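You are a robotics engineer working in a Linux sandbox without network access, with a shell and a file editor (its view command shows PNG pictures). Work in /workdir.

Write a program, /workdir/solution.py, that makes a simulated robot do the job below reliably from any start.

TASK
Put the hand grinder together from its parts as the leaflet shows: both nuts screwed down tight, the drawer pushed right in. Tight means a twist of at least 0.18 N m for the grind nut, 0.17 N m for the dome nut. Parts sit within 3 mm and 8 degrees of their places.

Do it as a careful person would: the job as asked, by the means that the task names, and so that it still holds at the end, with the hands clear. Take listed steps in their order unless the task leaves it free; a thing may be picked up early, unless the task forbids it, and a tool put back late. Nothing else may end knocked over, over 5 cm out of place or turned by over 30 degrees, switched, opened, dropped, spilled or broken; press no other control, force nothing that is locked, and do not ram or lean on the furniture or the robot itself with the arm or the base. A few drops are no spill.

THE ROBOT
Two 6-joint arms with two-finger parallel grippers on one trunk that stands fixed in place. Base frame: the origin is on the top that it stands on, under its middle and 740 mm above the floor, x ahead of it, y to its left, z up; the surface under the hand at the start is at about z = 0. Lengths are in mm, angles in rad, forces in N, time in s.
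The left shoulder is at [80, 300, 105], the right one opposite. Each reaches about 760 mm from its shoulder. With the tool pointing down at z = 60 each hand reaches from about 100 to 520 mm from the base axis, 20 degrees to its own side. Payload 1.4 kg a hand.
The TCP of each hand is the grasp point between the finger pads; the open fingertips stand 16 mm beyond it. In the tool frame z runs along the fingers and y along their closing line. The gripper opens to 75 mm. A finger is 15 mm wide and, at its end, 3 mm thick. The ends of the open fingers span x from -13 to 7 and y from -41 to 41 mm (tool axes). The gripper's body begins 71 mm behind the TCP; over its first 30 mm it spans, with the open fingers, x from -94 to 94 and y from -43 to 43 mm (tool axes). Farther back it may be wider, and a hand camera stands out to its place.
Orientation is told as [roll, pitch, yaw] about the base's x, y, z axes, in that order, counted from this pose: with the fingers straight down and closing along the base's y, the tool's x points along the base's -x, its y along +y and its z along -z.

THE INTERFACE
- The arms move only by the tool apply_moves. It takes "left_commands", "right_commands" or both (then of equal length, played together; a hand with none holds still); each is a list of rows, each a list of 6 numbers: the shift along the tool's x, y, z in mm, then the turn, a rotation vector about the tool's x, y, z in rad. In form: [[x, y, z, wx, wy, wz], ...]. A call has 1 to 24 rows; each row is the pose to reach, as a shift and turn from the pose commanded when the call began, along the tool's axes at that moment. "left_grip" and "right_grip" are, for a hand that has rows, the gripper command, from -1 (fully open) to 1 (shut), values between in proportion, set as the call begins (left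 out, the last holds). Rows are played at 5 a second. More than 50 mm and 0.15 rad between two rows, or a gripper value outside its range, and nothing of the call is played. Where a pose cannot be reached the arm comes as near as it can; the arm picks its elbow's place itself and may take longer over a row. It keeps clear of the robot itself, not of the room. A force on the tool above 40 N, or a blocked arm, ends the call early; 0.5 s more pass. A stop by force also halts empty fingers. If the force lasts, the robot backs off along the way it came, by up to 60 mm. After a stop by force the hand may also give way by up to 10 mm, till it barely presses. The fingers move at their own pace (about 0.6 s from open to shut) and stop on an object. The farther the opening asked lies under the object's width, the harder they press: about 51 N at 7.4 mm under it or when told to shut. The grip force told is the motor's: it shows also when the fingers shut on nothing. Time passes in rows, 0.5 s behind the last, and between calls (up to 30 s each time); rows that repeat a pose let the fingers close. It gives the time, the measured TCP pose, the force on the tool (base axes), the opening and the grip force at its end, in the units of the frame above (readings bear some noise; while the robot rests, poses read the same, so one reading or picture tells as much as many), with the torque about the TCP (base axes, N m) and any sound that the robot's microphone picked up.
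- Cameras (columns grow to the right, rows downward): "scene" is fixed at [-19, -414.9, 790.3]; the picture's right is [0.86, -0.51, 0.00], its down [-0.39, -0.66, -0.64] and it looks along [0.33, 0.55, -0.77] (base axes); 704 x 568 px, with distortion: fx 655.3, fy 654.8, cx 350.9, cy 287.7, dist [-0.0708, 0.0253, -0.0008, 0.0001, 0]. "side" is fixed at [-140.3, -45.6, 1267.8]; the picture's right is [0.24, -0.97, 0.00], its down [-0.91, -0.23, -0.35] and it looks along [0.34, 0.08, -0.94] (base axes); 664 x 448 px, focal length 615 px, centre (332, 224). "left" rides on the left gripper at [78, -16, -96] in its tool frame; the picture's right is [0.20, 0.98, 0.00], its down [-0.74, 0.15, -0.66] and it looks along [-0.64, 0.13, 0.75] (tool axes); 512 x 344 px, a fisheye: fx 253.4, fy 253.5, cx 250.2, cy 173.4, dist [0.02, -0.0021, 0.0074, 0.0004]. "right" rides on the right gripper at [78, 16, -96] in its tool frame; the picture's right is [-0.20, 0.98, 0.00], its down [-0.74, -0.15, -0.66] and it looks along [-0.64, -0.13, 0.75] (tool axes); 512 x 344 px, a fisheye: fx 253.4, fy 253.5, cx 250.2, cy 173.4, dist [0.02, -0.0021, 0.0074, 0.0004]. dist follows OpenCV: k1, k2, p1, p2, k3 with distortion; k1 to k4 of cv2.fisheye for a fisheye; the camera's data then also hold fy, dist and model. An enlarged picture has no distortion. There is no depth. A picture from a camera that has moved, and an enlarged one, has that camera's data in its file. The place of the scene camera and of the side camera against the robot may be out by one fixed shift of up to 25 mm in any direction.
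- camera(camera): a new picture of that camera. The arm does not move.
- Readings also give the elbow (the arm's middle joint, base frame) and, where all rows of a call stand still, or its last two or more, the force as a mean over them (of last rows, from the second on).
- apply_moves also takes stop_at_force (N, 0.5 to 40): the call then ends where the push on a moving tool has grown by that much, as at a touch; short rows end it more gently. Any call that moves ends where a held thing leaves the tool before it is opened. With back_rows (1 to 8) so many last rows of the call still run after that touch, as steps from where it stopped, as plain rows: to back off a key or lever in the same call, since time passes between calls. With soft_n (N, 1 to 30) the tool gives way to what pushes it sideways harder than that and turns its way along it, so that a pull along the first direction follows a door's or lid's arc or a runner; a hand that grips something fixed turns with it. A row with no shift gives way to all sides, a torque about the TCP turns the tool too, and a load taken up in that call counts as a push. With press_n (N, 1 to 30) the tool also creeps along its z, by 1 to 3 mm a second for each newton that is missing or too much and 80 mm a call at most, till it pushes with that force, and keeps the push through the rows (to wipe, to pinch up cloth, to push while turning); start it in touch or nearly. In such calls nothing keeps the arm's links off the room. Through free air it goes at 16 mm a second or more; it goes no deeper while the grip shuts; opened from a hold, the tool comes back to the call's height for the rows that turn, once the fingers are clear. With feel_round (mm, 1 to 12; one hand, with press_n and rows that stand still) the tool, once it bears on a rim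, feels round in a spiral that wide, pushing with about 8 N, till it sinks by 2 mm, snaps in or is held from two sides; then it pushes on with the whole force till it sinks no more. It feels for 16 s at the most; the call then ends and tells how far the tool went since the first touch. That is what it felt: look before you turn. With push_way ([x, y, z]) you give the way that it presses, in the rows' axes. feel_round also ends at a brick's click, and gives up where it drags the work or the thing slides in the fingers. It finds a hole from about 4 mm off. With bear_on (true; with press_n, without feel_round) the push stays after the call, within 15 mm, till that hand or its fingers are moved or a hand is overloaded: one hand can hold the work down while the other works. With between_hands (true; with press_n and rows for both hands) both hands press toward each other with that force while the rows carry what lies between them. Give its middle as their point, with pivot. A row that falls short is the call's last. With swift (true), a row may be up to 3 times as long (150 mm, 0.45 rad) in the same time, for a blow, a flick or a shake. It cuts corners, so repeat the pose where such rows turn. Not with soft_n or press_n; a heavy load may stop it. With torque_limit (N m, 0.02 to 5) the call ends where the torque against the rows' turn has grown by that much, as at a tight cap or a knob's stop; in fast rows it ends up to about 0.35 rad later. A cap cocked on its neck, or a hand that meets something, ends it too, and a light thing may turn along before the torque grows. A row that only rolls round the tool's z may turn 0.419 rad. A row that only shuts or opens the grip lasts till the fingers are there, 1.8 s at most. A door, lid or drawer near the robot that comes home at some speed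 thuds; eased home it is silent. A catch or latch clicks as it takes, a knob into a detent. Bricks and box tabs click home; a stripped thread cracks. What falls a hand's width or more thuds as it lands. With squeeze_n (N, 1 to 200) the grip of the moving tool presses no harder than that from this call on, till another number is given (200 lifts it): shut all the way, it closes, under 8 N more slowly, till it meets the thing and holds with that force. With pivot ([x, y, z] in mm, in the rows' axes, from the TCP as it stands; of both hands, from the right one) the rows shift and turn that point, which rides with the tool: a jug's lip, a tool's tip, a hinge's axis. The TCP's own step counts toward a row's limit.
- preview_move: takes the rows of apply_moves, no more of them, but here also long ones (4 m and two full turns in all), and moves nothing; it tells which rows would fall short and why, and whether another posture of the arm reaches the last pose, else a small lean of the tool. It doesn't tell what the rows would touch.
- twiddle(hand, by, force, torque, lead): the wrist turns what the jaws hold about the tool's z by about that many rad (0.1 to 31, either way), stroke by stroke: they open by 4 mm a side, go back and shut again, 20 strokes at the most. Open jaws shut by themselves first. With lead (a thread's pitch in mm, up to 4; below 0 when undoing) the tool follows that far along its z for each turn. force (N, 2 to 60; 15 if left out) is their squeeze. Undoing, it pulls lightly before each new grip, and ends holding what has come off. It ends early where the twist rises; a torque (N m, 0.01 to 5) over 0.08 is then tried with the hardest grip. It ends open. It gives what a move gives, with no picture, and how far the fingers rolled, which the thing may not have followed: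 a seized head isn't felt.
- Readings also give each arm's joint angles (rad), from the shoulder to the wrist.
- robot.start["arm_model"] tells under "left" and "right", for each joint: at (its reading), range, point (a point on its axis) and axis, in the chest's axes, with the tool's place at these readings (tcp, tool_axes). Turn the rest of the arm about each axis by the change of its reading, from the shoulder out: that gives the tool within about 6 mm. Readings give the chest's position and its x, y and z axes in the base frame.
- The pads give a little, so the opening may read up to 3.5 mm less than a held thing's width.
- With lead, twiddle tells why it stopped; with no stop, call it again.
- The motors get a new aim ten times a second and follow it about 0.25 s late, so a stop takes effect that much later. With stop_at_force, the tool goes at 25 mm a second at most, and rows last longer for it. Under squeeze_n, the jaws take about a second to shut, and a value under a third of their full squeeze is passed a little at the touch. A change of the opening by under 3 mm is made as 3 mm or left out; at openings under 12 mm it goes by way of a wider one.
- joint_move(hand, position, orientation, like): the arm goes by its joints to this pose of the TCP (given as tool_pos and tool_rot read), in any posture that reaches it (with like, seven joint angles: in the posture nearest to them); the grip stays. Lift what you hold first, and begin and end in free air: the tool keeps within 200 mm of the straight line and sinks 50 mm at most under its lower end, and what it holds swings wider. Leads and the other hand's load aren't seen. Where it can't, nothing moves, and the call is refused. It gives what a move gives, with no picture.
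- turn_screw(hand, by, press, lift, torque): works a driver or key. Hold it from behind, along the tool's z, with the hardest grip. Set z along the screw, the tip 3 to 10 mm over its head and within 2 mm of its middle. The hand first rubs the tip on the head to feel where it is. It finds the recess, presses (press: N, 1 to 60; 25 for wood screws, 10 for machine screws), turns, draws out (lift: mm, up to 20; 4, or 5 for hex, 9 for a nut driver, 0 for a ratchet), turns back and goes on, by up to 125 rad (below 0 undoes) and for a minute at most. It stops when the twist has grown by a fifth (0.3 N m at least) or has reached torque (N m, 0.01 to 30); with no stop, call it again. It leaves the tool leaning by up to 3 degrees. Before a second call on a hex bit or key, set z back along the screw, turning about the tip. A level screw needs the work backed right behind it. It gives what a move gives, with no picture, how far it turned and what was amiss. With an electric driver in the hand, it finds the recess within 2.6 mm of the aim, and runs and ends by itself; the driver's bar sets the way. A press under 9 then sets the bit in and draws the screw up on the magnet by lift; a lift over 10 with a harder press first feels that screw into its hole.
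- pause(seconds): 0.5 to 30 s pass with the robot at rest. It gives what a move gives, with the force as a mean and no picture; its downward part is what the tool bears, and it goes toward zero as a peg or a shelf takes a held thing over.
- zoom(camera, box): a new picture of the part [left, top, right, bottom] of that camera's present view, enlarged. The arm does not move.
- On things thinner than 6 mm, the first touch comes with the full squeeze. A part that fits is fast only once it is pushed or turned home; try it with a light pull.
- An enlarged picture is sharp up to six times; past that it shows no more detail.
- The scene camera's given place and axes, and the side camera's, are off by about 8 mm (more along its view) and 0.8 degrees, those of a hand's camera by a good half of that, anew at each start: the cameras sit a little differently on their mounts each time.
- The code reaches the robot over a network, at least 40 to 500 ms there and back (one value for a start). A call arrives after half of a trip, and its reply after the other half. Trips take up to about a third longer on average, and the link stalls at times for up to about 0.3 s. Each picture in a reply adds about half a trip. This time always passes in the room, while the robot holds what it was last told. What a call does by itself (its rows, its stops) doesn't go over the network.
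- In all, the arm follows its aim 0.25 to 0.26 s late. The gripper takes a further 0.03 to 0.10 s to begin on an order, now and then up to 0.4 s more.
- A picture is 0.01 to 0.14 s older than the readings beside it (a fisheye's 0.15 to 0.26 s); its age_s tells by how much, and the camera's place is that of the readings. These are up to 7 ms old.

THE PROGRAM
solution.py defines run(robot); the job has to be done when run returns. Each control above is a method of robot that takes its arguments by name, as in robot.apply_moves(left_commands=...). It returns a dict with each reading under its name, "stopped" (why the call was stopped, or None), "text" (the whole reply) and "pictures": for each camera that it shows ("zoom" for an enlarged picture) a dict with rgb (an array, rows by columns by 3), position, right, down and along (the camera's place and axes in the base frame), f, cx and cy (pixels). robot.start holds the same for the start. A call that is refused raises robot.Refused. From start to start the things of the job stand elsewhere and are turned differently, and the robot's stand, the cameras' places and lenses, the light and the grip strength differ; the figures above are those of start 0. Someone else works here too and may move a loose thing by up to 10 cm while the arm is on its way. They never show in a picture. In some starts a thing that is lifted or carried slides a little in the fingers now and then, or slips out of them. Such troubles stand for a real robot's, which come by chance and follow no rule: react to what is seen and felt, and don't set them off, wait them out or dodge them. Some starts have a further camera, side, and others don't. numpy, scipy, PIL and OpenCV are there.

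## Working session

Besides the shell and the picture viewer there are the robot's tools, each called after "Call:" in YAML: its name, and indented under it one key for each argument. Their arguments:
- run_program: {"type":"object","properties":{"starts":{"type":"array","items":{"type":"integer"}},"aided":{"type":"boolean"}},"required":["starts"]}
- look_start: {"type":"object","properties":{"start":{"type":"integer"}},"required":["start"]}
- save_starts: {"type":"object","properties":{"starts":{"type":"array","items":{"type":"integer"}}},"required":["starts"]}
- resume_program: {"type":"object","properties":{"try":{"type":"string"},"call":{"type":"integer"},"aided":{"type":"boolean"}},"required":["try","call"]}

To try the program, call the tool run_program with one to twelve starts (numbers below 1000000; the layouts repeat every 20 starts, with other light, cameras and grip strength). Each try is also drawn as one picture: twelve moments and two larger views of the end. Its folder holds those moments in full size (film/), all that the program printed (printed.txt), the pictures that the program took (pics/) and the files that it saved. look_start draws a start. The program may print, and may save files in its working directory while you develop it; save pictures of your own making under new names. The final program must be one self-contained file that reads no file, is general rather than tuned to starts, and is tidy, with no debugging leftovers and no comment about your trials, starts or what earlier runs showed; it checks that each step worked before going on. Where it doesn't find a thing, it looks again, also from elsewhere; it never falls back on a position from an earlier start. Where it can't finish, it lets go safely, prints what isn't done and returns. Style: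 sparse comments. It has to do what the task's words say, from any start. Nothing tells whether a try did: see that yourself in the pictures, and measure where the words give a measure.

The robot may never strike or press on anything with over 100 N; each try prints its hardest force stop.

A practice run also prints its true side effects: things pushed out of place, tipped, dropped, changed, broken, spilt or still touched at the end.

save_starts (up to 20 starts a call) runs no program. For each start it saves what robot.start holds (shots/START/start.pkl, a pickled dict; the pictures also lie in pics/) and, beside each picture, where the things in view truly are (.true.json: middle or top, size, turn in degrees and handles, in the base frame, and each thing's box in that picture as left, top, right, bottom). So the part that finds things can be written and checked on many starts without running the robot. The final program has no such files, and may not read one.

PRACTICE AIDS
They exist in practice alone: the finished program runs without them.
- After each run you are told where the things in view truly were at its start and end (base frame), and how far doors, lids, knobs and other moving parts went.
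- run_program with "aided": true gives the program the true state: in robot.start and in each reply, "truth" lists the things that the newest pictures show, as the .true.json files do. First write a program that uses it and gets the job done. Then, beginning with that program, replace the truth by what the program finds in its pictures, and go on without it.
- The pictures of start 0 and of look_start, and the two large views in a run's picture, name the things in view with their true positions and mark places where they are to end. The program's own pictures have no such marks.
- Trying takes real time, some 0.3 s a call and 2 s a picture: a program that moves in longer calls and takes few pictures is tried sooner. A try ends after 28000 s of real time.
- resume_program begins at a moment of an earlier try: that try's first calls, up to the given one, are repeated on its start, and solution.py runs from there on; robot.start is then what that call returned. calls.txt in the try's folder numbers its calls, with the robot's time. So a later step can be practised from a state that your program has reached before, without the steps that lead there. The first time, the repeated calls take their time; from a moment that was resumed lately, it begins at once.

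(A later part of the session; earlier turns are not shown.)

Call:
run_program:
  starts: [185,186,187,188,189,190,191,192,197,201]

```text
start 185: the program ran to its end; ended at 1311 s after 591 calls; force stops 0; side effects: none; picture: runs/077_start185/film.png
truly, at the start (base frame, mm): hand grinder body middle [384.0, 21.0, 93.0], turned -85.0 degrees; cone burr middle [331.0, 252.0, 21.0], turned -78.0 degrees; ring burr middle [249.0, 7.0, 20.0], turned 43.0 degrees; copper hopper middle [424.0, 227.0, 36.0], turned -85.0 degrees; lock ring middle [311.0, 120.0, 15.0], turned 36.0 degrees; hand grinder crank middle [313.0, -190.0, 28.0], turned 81.0 degrees; hand grinder drawer middle [431.0, -141.0, 31.0], turned -85.0 degrees; grind nut middle [255.0, -92.0, 15.0], turned -85.0 degrees; dome nut middle [228.0, -182.0, 20.0], turned 118.0 degrees; green staff t-shirt middle [349.0, 478.0, 40.0], its own corners (two of the hem, then the upper outer ends) [[426.0, 378.0, 2.0], [228.0, 478.0, 2.0], [236.0, 462.0, 19.0], [401.0, 486.0, 1.0]], the middle of its top edge [270.0, 524.0, 11.0], 14% lying open; grinder parts board middle [346.0, 17.0, 5.0], turned -85.0 degrees; grinder leaflet middle [623.0, 18.0, 133.0], turned -83.0 degrees
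truly, at the end (base frame, mm): hand grinder body middle [384.0, 21.0, 93.0], turned -85.0 degrees; cone burr middle [381.0, 20.0, 85.0], turned -104.0 degrees; ring burr middle [381.0, 20.0, 84.0], turned 43.0 degrees; copper hopper middle [381.0, 20.0, 108.0], turned -83.0 degrees; lock ring middle [381.0, 21.0, 149.0], turned 31.0 degrees; hand grinder crank middle [387.0, -22.0, 172.0], turned -83.0 degrees; hand grinder drawer middle [358.0, 19.0, 45.0], turned -84.0 degrees; grind nut middle [381.0, 20.0, 139.0], turned -75.0 degrees; dome nut middle [381.0, 20.0, 176.0], turned 161.0 degrees; green staff t-shirt middle [349.0, 478.0, 40.0], its own corners (two of the hem, then the upper outer ends) [[426.0, 378.0, 2.0], [228.0, 478.0, 2.0], [236.0, 462.0, 19.0], [401.0, 486.0, 1.0]], the middle of its top edge [270.0, 524.0, 11.0], 14% lying open
Done: the body turned to where it can be worked on
Done: the cone burr fitted
Trying again: the ring burr is not where it was
Done: the ring burr fitted
Done: the hopper fitted
Done: the grind nut fitted
Done: the grind nut tightened
Done: the lock ring fitted
Done: room made for the crank
Done: the crank fitted
Done: the dome nut fitted
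Done: the dome nut run down
Done: the crank lined up
Done: the dome nut tightened
Done: the crank checked
Done: the drawer fitted
Done: the drawer pushed in
Done: the crank checked again

start 186: the program ran to its end; ended at 1422 s after 669 calls; force stops 0; side effects: none; picture: runs/077_start186/film.png
truly, at the start (base frame, mm): hand grinder body middle [391.0, 33.0, 93.0], turned 87.0 degrees; cone burr middle [268.0, 24.0, 21.0], turned -110.0 degrees; ring burr middle [205.0, 146.0, 20.0], turned 13.0 degrees; copper hopper middle [276.0, -91.0, 36.0], turned 97.0 degrees; lock ring middle [163.0, 11.0, 5.0], turned -88.0 degrees; hand grinder crank middle [270.0, 203.0, 28.0], turned 100.0 degrees; hand grinder drawer middle [425.0, -136.0, 31.0], turned 35.0 degrees; grind nut middle [192.0, -37.0, 15.0], turned 141.0 degrees; dome nut middle [239.0, -174.0, 20.0], turned -166.0 degrees; green staff t-shirt middle [324.0, 455.0, 40.0], its own corners (two of the hem, then the upper outer ends) [[401.0, 355.0, 2.0], [204.0, 456.0, 2.0], [212.0, 440.0, 19.0], [377.0, 463.0, 1.0]], the middle of its top edge [246.0, 501.0, 11.0], 14% lying open; grinder parts board middle [318.0, -3.0, 5.0], turned -83.0 degrees; grinder leaflet middle [591.0, -15.0, 133.0], turned -82.0 degrees; label printer cover middle [758.0, 471.0, 246.0], turned to -0.0 degrees (shut 0.0, open 100.0); coffee filter bag middle [786.0, 134.0, 168.0], turned 108.0 degrees
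truly, at the end (base frame, mm): hand grinder body middle [401.0, 40.0, 93.0], turned -20.0 degrees; cone burr middle [400.0, 37.0, 85.0], turned -112.0 degrees; ring burr middle [400.0, 36.0, 84.0], turned 5.0 degrees; copper hopper middle [399.0, 37.0, 108.0], turned 162.0 degrees; lock ring middle [400.0, 37.0, 149.0], turned 43.0 degrees; hand grinder crank middle [440.0, 25.0, 172.0], turned -18.0 degrees; hand grinder drawer middle [393.0, 15.0, 45.0], turned -19.0 degrees; grind nut middle [400.0, 37.0, 139.0], turned 175.0 degrees; dome nut middle [400.0, 37.0, 176.0], turned -138.0 degrees; green staff t-shirt middle [324.0, 455.0, 40.0], its own corners (two of the hem, then the upper outer ends) [[401.0, 355.0, 2.0], [204.0, 456.0, 2.0], [212.0, 440.0, 19.0], [377.0, 463.0, 1.0]], the middle of its top edge [246.0, 501.0, 11.0], 14% lying open; grinder parts board middle [318.0, -3.0, 5.0], turned -83.0 degrees
truly, parts that move: label printer cover turns from 0 (shut) to 100 (open) degrees: -0 at the start, -0 to -0 on the way, -0 at the end
Done: the body turned to where it can be worked on
Done: the cone burr fitted
Done: the ring burr fitted
Done: the hopper fitted
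Done: the grind nut fitted
Done: the grind nut tightened
Done: the lock ring fitted
Done: room made for the crank
Done: the crank fitted
Done: the dome nut fitted
Done: the dome nut run down
Done: the crank lined up
Done: the dome nut tightened
Done: the crank checked
Done: the drawer fitted
Done: the drawer pushed in
Done: the crank checked again

start 187: the program ran to its end; ended at 1488 s after 775 calls; force stops 0; side effects: none; picture: runs/077_start187/film.png
truly, at the start (base frame, mm): hand grinder body middle [434.0, 13.0, 93.0], turned -108.0 degrees; cone burr middle [222.0, -36.0, 21.0], turned 148.0 degrees; ring burr middle [244.0, 275.0, 20.0], turned 109.0 degrees; copper hopper middle [388.0, 239.0, 36.0], turned 36.0 degrees; lock ring middle [234.0, 116.0, 15.0], turned -109.0 degrees; hand grinder crank middle [250.0, 32.0, 28.0], turned -31.0 degrees; hand grinder drawer middle [406.0, -119.0, 31.0], turned -96.0 degrees; grind nut middle [283.0, -53.0, 15.0], turned 54.0 degrees; dome nut middle [200.0, -144.0, 20.0], turned 128.0 degrees; green staff t-shirt middle [472.0, 498.0, 40.0], its own corners (two of the hem, then the upper outer ends) [[525.0, 384.0, 2.0], [354.0, 526.0, 2.0], [358.0, 508.0, 19.0], [524.0, 494.0, 1.0]], the middle of its top edge [405.0, 560.0, 11.0], 14% lying open; grinder parts board middle [353.0, 52.0, 5.0], turned -96.0 degrees; grinder leaflet middle [632.0, 21.0, 133.0], turned -97.0 degrees
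truly, at the end (base frame, mm): hand grinder body middle [440.0, 14.0, 93.0], turned -113.0 degrees; cone burr middle [437.0, 15.0, 85.0], turned 141.0 degrees; ring burr middle [437.0, 15.0, 84.0], turned 134.0 degrees; copper hopper middle [436.0, 14.0, 108.0], turned 68.0 degrees; lock ring middle [436.0, 16.0, 149.0], turned -140.0 degrees; hand grinder crank middle [419.0, -23.0, 172.0], turned -116.0 degrees; hand grinder drawer middle [416.0, 24.0, 45.0], turned -113.0 degrees; grind nut middle [436.0, 15.0, 139.0], turned 59.0 degrees; dome nut middle [436.0, 15.0, 176.0], turned 143.0 degrees; grinder parts board middle [353.0, 52.0, 5.0], turned -96.0 degrees
Done: the body turned to where it can be worked on
Done: the cone burr fitted
Done: the ring burr fitted
Trying again: a part slipped out of the left hand
Done: the hopper fitted
Done: the grind nut fitted
Done: the grind nut tightened
Done: the lock ring fitted
Done: room made for the crank
Trying again: a part slipped out of the left hand
Trying again: a part slipped out of the left hand
Done: the crank fitted
Done: the dome nut fitted
Done: the dome nut run down
Done: the crank lined up
Done: the dome nut tightened
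Done: the crank checked
Done: the drawer fitted
Done: the drawer pushed in
Done: the crank checked again

start 188: the program ran to its end; ended at 1184 s after 609 calls; force stops 0; side effects: none; picture: runs/077_start188/film.png
truly, at the start (base frame, mm): hand grinder body middle [395.0, 67.0, 93.0], turned -94.0 degrees; cone burr middle [385.0, 269.0, 21.0], turned 103.0 degrees; ring burr middle [257.0, 97.0, 20.0], turned -3.0 degrees; copper hopper middle [267.0, 308.0, 36.0], turned 125.0 degrees; lock ring middle [253.0, 3.0, 15.0], turned 11.0 degrees; hand grinder crank middle [428.0, 163.0, 28.0], turned -9.0 degrees; hand grinder drawer middle [397.0, -124.0, 31.0], turned 18.0 degrees; grind nut middle [192.0, -7.0, 5.0], turned 104.0 degrees; dome nut middle [189.0, -139.0, 14.0], turned -97.0 degrees; green staff t-shirt middle [434.0, 511.0, 40.0], its own corners (two of the hem, then the upper outer ends) [[493.0, 400.0, 2.0], [315.0, 533.0, 2.0], [320.0, 516.0, 19.0], [487.0, 510.0, 1.0]], the middle of its top edge [364.0, 570.0, 11.0], 14% lying open; grinder parts board middle [357.0, 70.0, 5.0], turned -94.0 degrees; grinder leaflet middle [622.0, 32.0, 133.0], turned -93.0 degrees
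truly, at the end (base frame, mm): hand grinder body middle [396.0, 67.0, 93.0], turned -94.0 degrees; cone burr middle [392.0, 67.0, 85.0], turned 149.0 degrees; ring burr middle [392.0, 67.0, 84.0], turned 7.0 degrees; copper hopper middle [391.0, 68.0, 108.0], turned 87.0 degrees; lock ring middle [392.0, 68.0, 149.0], turned 31.0 degrees; hand grinder crank middle [391.0, 25.0, 172.0], turned -92.0 degrees; hand grinder drawer middle [370.0, 68.0, 45.0], turned -94.0 degrees; grind nut middle [392.0, 67.0, 139.0], turned 46.0 degrees; dome nut middle [392.0, 67.0, 176.0], turned 10.0 degrees; grinder parts board middle [357.0, 70.0, 5.0], turned -94.0 degrees
Done: the body turned to where it can be worked on
Done: the cone burr fitted
Done: the ring burr fitted
Done: the hopper fitted
Done: the grind nut fitted
Done: the grind nut tightened
Done: the lock ring fitted
Done: room made for the crank
Done: the crank fitted
Done: the dome nut fitted
Done: the dome nut run down
Done: the crank lined up
Done: the dome nut tightened
Done: the crank checked
Done: the drawer fitted
Done: the drawer pushed in
Done: the crank checked again

start 189: the simulator could not run this start; take another

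start 190: the program ran to its end; ended at 1317 s after 606 calls; force stops 0; side effects: none; picture: runs/077_start190/film.png
truly, at the start (base frame, mm): hand grinder body middle [387.0, 105.0, 93.0], turned 135.0 degrees; cone burr middle [367.0, 426.0, 11.0], turned 27.0 degrees; ring burr middle [288.0, 293.0, 15.0], turned -76.0 degrees; copper hopper middle [536.0, 198.0, 36.0], turned -16.0 degrees; lock ring middle [320.0, 216.0, 15.0], turned -107.0 degrees; hand grinder crank middle [212.0, 117.0, 28.0], turned 129.0 degrees; hand grinder drawer middle [298.0, -31.0, 31.0], turned 61.0 degrees; grind nut middle [273.0, 189.0, 15.0], turned -179.0 degrees; dome nut middle [182.0, 8.0, 20.0], turned 127.0 degrees; grinder parts board middle [376.0, 154.0, 5.0], turned -130.0 degrees; grinder leaflet middle [493.0, -128.0, 133.0], turned -132.0 degrees; green staff t-shirt middle [724.0, 449.0, 40.0], its own corners (two of the hem, then the upper outer ends) [[702.0, 325.0, 2.0], [644.0, 539.0, 2.0], [637.0, 522.0, 19.0], [765.0, 416.0, 1.0]], the middle of its top edge [705.0, 538.0, 11.0], 14% lying open
truly, at the end (base frame, mm): hand grinder body middle [393.0, 100.0, 93.0], turned -135.0 degrees; cone burr middle [391.0, 103.0, 85.0], turned -67.0 degrees; ring burr middle [390.0, 103.0, 84.0], turned 166.0 degrees; copper hopper middle [390.0, 103.0, 108.0], turned 46.0 degrees; lock ring middle [391.0, 103.0, 149.0], turned -126.0 degrees; hand grinder crank middle [362.0, 72.0, 172.0], turned -134.0 degrees; hand grinder drawer middle [375.0, 119.0, 45.0], turned -135.0 degrees; grind nut middle [391.0, 103.0, 139.0], turned 149.0 degrees; dome nut middle [391.0, 103.0, 176.0], turned 163.0 degrees; grinder leaflet middle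 [493.0, -128.0, 133.0], turned -132.0 degrees; grinder parts board middle [376.0, 154.0, 5.0], turned -130.0 degrees
Done: the body turned to where it can be worked on
Done: the cone burr fitted
Done: the ring burr fitted
Done: the hopper fitted
Done: the grind nut fitted
Done: the grind nut tightened
Done: the lock ring fitted
Done: room made for the crank
Done: the crank fitted
Done: the dome nut fitted
Done: the dome nut run down
Done: the crank lined up
Done: the dome nut tightened
Done: the crank checked
Done: the drawer fitted
Done: the drawer pushed in
Done: the crank checked again

start 191: the program ran to its end; ended at 1276 s after 651 calls; force stops 0; side effects: none; picture: runs/077_start191/film.png
truly, at the start (base frame, mm): hand grinder body middle [439.0, 20.0, 93.0], turned -87.0 degrees; cone burr middle [240.0, 177.0, 21.0], turned 100.0 degrees; ring burr middle [226.0, 238.0, 20.0], turned -30.0 degrees; copper hopper middle [211.0, 84.0, 36.0], turned 56.0 degrees; lock ring middle [264.0, -60.0, 15.0], turned 140.0 degrees; hand grinder crank middle [442.0, 154.0, 28.0], turned 161.0 degrees; hand grinder drawer middle [418.0, -119.0, 31.0], turned -88.0 degrees; grind nut middle [286.0, -4.0, 15.0], turned -12.0 degrees; dome nut middle [173.0, -150.0, 11.0], turned 104.0 degrees; green staff t-shirt middle [402.0, 467.0, 40.0], its own corners (two of the hem, then the upper outer ends) [[467.0, 359.0, 2.0], [283.0, 482.0, 2.0], [288.0, 465.0, 19.0], [455.0, 469.0, 1.0]], the middle of its top edge [329.0, 522.0, 11.0], 14% lying open; grinder parts board middle [341.0, 43.0, 5.0], turned -88.0 degrees; grinder leaflet middle [614.0, 13.0, 133.0], turned -90.0 degrees; label roll middle [824.0, 329.0, 189.0], turned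 90.0 degrees
truly, at the end (base frame, mm): hand grinder body middle [440.0, 18.0, 93.0], turned -87.0 degrees; cone burr middle [437.0, 18.0, 85.0], turned 151.0 degrees; ring burr middle [436.0, 18.0, 84.0], turned -38.0 degrees; copper hopper middle [436.0, 18.0, 108.0], turned 95.0 degrees; lock ring middle [437.0, 19.0, 149.0], turned 162.0 degrees; hand grinder crank middle [438.0, -24.0, 172.0], turned -89.0 degrees; hand grinder drawer middle [414.0, 16.0, 45.0], turned -87.0 degrees; grind nut middle [437.0, 18.0, 139.0], turned -12.0 degrees; dome nut middle [437.0, 18.0, 176.0], turned 165.0 degrees; grinder parts board middle [341.0, 42.0, 5.0], turned -88.0 degrees; green staff t-shirt middle [402.0, 467.0, 40.0], its own corners (two of the hem, then the upper outer ends) [[467.0, 359.0, 2.0], [283.0, 482.0, 2.0], [288.0, 465.0, 19.0], [455.0, 469.0, 1.0]], the middle of its top edge [329.0, 522.0, 11.0], 14% lying open
Done: the body turned to where it can be worked on
Done: the cone burr fitted
Done: the ring burr fitted
Done: the hopper fitted
Done: the grind nut fitted
Done: the grind nut tightened
Done: the lock ring fitted
Done: room made for the crank
Done: the crank fitted
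Done: the dome nut fitted
Done: the dome nut run down
Done: the crank lined up
Done: the dome nut tightened
Done: the crank checked
Done: the drawer fitted
Done: the drawer pushed in
Done: the crank checked again

start 192: the program ran to its end; ended at 1135 s after 605 calls; force stops 0; side effects: none; picture: runs/077_start192/film.png
truly, at the start (base frame, mm): hand grinder body middle [382.0, 20.0, 93.0], turned 170.0 degrees; cone burr middle [219.0, 159.0, 21.0], turned -94.0 degrees; ring burr middle [299.0, 255.0, 20.0], turned 123.0 degrees; copper hopper middle [388.0, 168.0, 36.0], turned -94.0 degrees; lock ring middle [259.0, 4.0, 15.0], turned 51.0 degrees; hand grinder crank middle [192.0, -158.0, 28.0], turned -6.0 degrees; hand grinder drawer middle [378.0, -151.0, 31.0], turned -139.0 degrees; grind nut middle [242.0, -83.0, 15.0], turned -24.0 degrees; dome nut middle [246.0, -206.0, 20.0], turned -94.0 degrees; green staff t-shirt middle [411.0, 442.0, 40.0], its own corners (two of the hem, then the upper outer ends) [[475.0, 334.0, 2.0], [292.0, 459.0, 2.0], [298.0, 442.0, 19.0], [464.0, 444.0, 1.0]], the middle of its top edge [339.0, 499.0, 11.0], 14% lying open; grinder leaflet middle [603.0, 92.0, 133.0], turned -91.0 degrees; grinder parts board middle [326.0, 12.0, 5.0], turned -94.0 degrees
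truly, at the end (base frame, mm): hand grinder body middle [382.0, 20.0, 93.0], turned 169.0 degrees; cone burr middle [383.0, 24.0, 85.0], turned -116.0 degrees; ring burr middle [382.0, 24.0, 84.0], turned 57.0 degrees; copper hopper middle [383.0, 24.0, 108.0], turned 171.0 degrees; lock ring middle [384.0, 24.0, 149.0], turned 69.0 degrees; hand grinder crank middle [342.0, 32.0, 172.0], turned 168.0 degrees; hand grinder drawer middle [386.0, 46.0, 45.0], turned 169.0 degrees; grind nut middle [383.0, 24.0, 139.0], turned -12.0 degrees; dome nut middle [383.0, 24.0, 176.0], turned -127.0 degrees; green staff t-shirt middle [411.0, 442.0, 40.0], its own corners (two of the hem, then the upper outer ends) [[475.0, 334.0, 2.0], [292.0, 459.0, 2.0], [298.0, 442.0, 19.0], [464.0, 444.0, 1.0]], the middle of its top edge [339.0, 499.0, 11.0], 14% lying open; grinder parts board middle [326.0, 12.0, 5.0], turned -94.0 degrees
Done: the body turned to where it can be worked on
Done: the cone burr fitted
Done: the ring burr fitted
Done: the hopper fitted
Done: the grind nut fitted
Done: the grind nut tightened
Done: the lock ring fitted
Done: room made for the crank
Done: the crank fitted
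Trying again: a part slipped out of the right hand
Done: the dome nut fitted
Done: the dome nut run down
Done: the crank lined up
Done: the dome nut tightened
Done: the crank checked
Done: the drawer fitted
Trying again: the left arm fell short
Done: the drawer pushed in
Done: the crank checked again

start 197: the program ran to its end; ended at 1152 s after 552 calls; force stops 0; side effects: none; picture: runs/077_start197/film.png
truly, at the start (base frame, mm): hand grinder body middle [363.0, -5.0, 93.0], turned -82.0 degrees; cone burr middle [263.0, -25.0, 21.0], turned 173.0 degrees; ring burr middle [238.0, 147.0, 20.0], turned 85.0 degrees; copper hopper middle [399.0, 211.0, 36.0], turned -169.0 degrees; lock ring middle [276.0, -189.0, 15.0], turned 159.0 degrees; hand grinder crank middle [312.0, -171.0, 28.0], turned -82.0 degrees; hand grinder drawer middle [418.0, -164.0, 31.0], turned -82.0 degrees; grind nut middle [194.0, -72.0, 15.0], turned 55.0 degrees; dome nut middle [256.0, -240.0, 20.0], turned -82.0 degrees; green staff t-shirt middle [338.0, 461.0, 40.0], its own corners (two of the hem, then the upper outer ends) [[415.0, 361.0, 2.0], [218.0, 462.0, 2.0], [225.0, 446.0, 19.0], [390.0, 469.0, 1.0]], the middle of its top edge [259.0, 507.0, 11.0], 14% lying open; grinder parts board middle [325.0, -11.0, 5.0], turned -82.0 degrees; grinder leaflet middle [600.0, -8.0, 133.0], turned -82.0 degrees; coffee filter bag middle [798.0, 139.0, 168.0], turned 108.0 degrees; label printer cover middle [772.0, 476.0, 246.0], turned to -0.0 degrees (shut 0.0, open 100.0)
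truly, at the end (base frame, mm): hand grinder body middle [363.0, -5.0, 93.0], turned -82.0 degrees; cone burr middle [360.0, -5.0, 85.0], turned -177.0 degrees; ring burr middle [360.0, -5.0, 84.0], turned 64.0 degrees; copper hopper middle [359.0, -5.0, 108.0], turned 100.0 degrees; lock ring middle [360.0, -5.0, 149.0], turned -151.0 degrees; hand grinder crank middle [365.0, -47.0, 172.0], turned -83.0 degrees; hand grinder drawer middle [338.0, -9.0, 45.0], turned -82.0 degrees; grind nut middle [360.0, -5.0, 139.0], turned 31.0 degrees; dome nut middle [360.0, -5.0, 176.0], turned -37.0 degrees; green staff t-shirt middle [338.0, 461.0, 40.0], its own corners (two of the hem, then the upper outer ends) [[415.0, 361.0, 2.0], [218.0, 462.0, 2.0], [225.0, 446.0, 19.0], [390.0, 469.0, 1.0]], the middle of its top edge [259.0, 507.0, 11.0], 14% lying open; grinder parts board middle [325.0, -11.0, 5.0], turned -82.0 degrees
truly, parts that move: label printer cover turns from 0 (shut) to 100 (open) degrees: -0 at the start, -0 to -0 on the way, -0 at the end
Done: the body turned to where it can be worked on
Done: the cone burr fitted
Done: the ring burr fitted
Done: the hopper fitted
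Done: the grind nut fitted
Done: the grind nut tightened
Done: the lock ring fitted
Done: room made for the crank
Done: the crank fitted
Done: the dome nut fitted
Done: the dome nut run down
Done: the crank lined up
Done: the dome nut tightened
Done: the crank checked
Done: the drawer fitted
Done: the drawer pushed in
Done: the crank checked again

start 201: the program ran to its end; ended at 1342 s after 591 calls; force stops 0; side effects: none; picture: runs/077_start201/film.png
truly, at the start (base frame, mm): hand grinder body middle [390.0, 163.0, 93.0], turned 24.0 degrees; cone burr middle [464.0, 359.0, 14.0], turned -92.0 degrees; ring burr middle [226.0, 167.0, 20.0], turned -160.0 degrees; copper hopper middle [259.0, 383.0, 36.0], turned -59.0 degrees; lock ring middle [279.0, 62.0, 15.0], turned -94.0 degrees; hand grinder crank middle [182.0, 39.0, 18.0], turned -80.0 degrees; hand grinder drawer middle [383.0, -21.0, 31.0], turned 126.0 degrees; grind nut middle [246.0, 103.0, 15.0], turned 22.0 degrees; dome nut middle [280.0, -81.0, 20.0], turned 62.0 degrees; grinder parts board middle [320.0, 169.0, 5.0], turned -85.0 degrees; grinder leaflet middle [588.0, 194.0, 133.0], turned -85.0 degrees; green staff t-shirt middle [335.0, 626.0, 40.0], its own corners (two of the hem, then the upper outer ends) [[410.0, 525.0, 2.0], [214.0, 629.0, 2.0], [222.0, 613.0, 19.0], [387.0, 633.0, 1.0]], the middle of its top edge [257.0, 674.0, 11.0], 14% lying open; coffee filter bag middle [790.0, 296.0, 168.0], turned 107.0 degrees; label roll middle [768.0, 528.0, 189.0], turned 95.0 degrees
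truly, at the end (base frame, mm): hand grinder body middle [390.0, 163.0, 93.0], turned 23.0 degrees; cone burr middle [392.0, 160.0, 85.0], turned -11.0 degrees; ring burr middle [391.0, 160.0, 84.0], turned -177.0 degrees; copper hopper middle [391.0, 160.0, 108.0], turned -156.0 degrees; lock ring middle [391.0, 159.0, 149.0], turned -70.0 degrees; hand grinder crank middle [429.0, 179.0, 172.0], turned 26.0 degrees; hand grinder drawer middle [400.0, 139.0, 45.0], turned 23.0 degrees; grind nut middle [391.0, 160.0, 139.0], turned 38.0 degrees; dome nut middle [391.0, 160.0, 176.0], turned 92.0 degrees; grinder parts board middle [320.0, 169.0, 5.0], turned -85.0 degrees; grinder leaflet middle [588.0, 194.0, 133.0], turned -85.0 degrees
Done: the body turned to where it can be worked on
Done: the cone burr fitted
Done: the ring burr fitted
Done: the hopper fitted
Done: the grind nut fitted
Done: the grind nut tightened
Done: the lock ring fitted
Done: room made for the crank
Done: the crank fitted
Done: the dome nut fitted
Done: the dome nut run down
Done: the crank lined up
Done: the dome nut tightened
Done: the crank checked
Trying again: the right arm cannot reach
Done: the drawer fitted
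Done: the drawer pushed in
Done: the crank checked again
```

```bash
cd /workdir; cmp solution.py /tmp/built_075.py && echo same; ls -ld --time-style=full-iso runs/077_* | cut -c30-
```

```text
same
 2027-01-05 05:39:15.994413521 +0000 runs/077_start185
 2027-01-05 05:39:37.770414316 +0000 runs/077_start186
 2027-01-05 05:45:18.162426757 +0000 runs/077_start187
 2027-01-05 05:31:51.558397277 +0000 runs/077_start188
 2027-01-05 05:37:08.410408857 +0000 runs/077_start190
 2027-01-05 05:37:36.450409882 +0000 runs/077_start191
 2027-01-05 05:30:45.226394852 +0000 runs/077_start192
 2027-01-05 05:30:51.234395072 +0000 runs/077_start197
 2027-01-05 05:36:33.542407583 +0000 runs/077_start201
```

View /workdir/runs/077_start187/film.png

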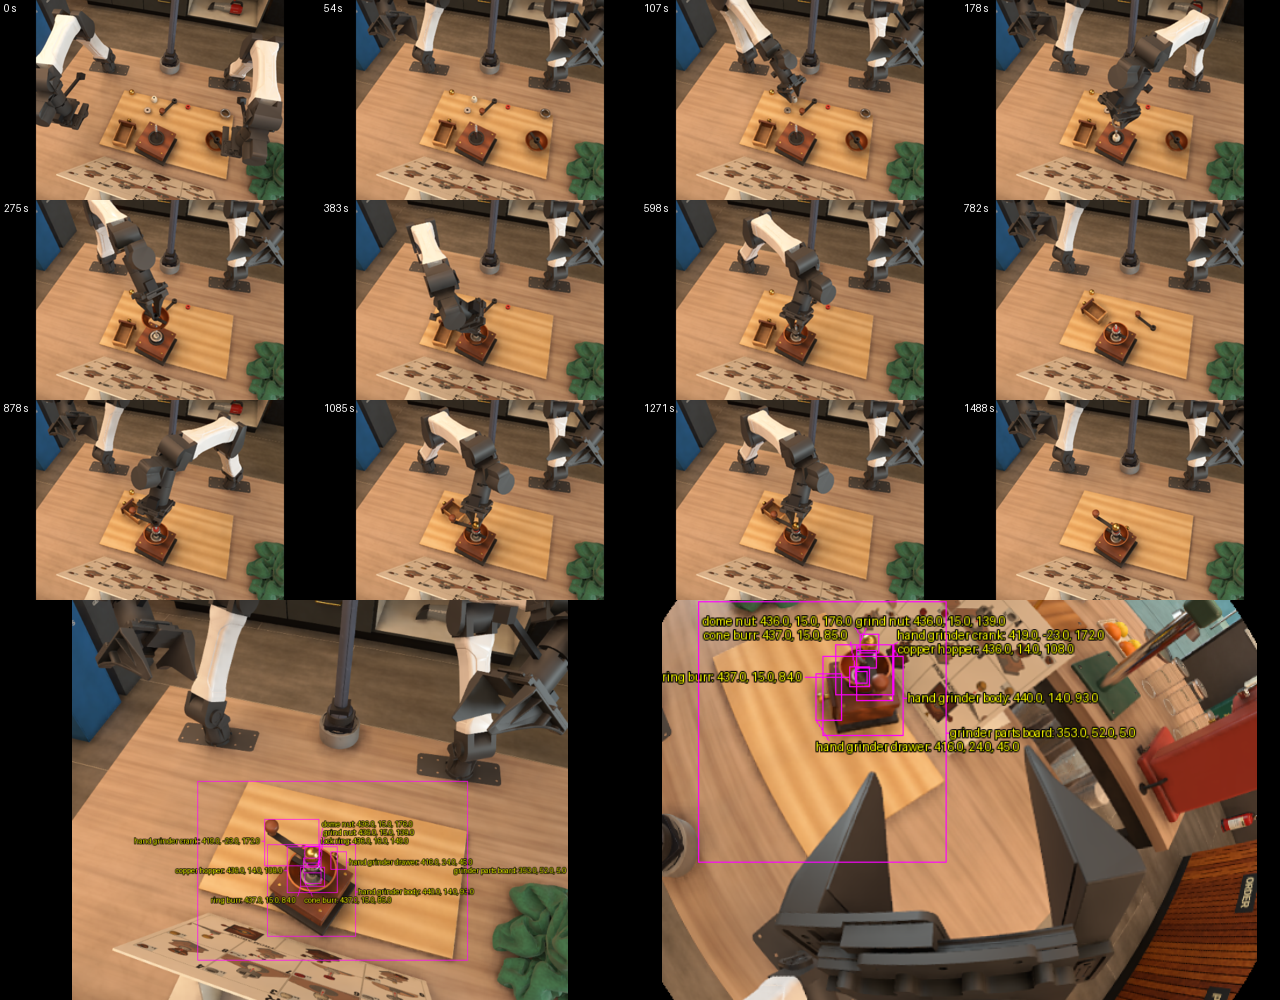

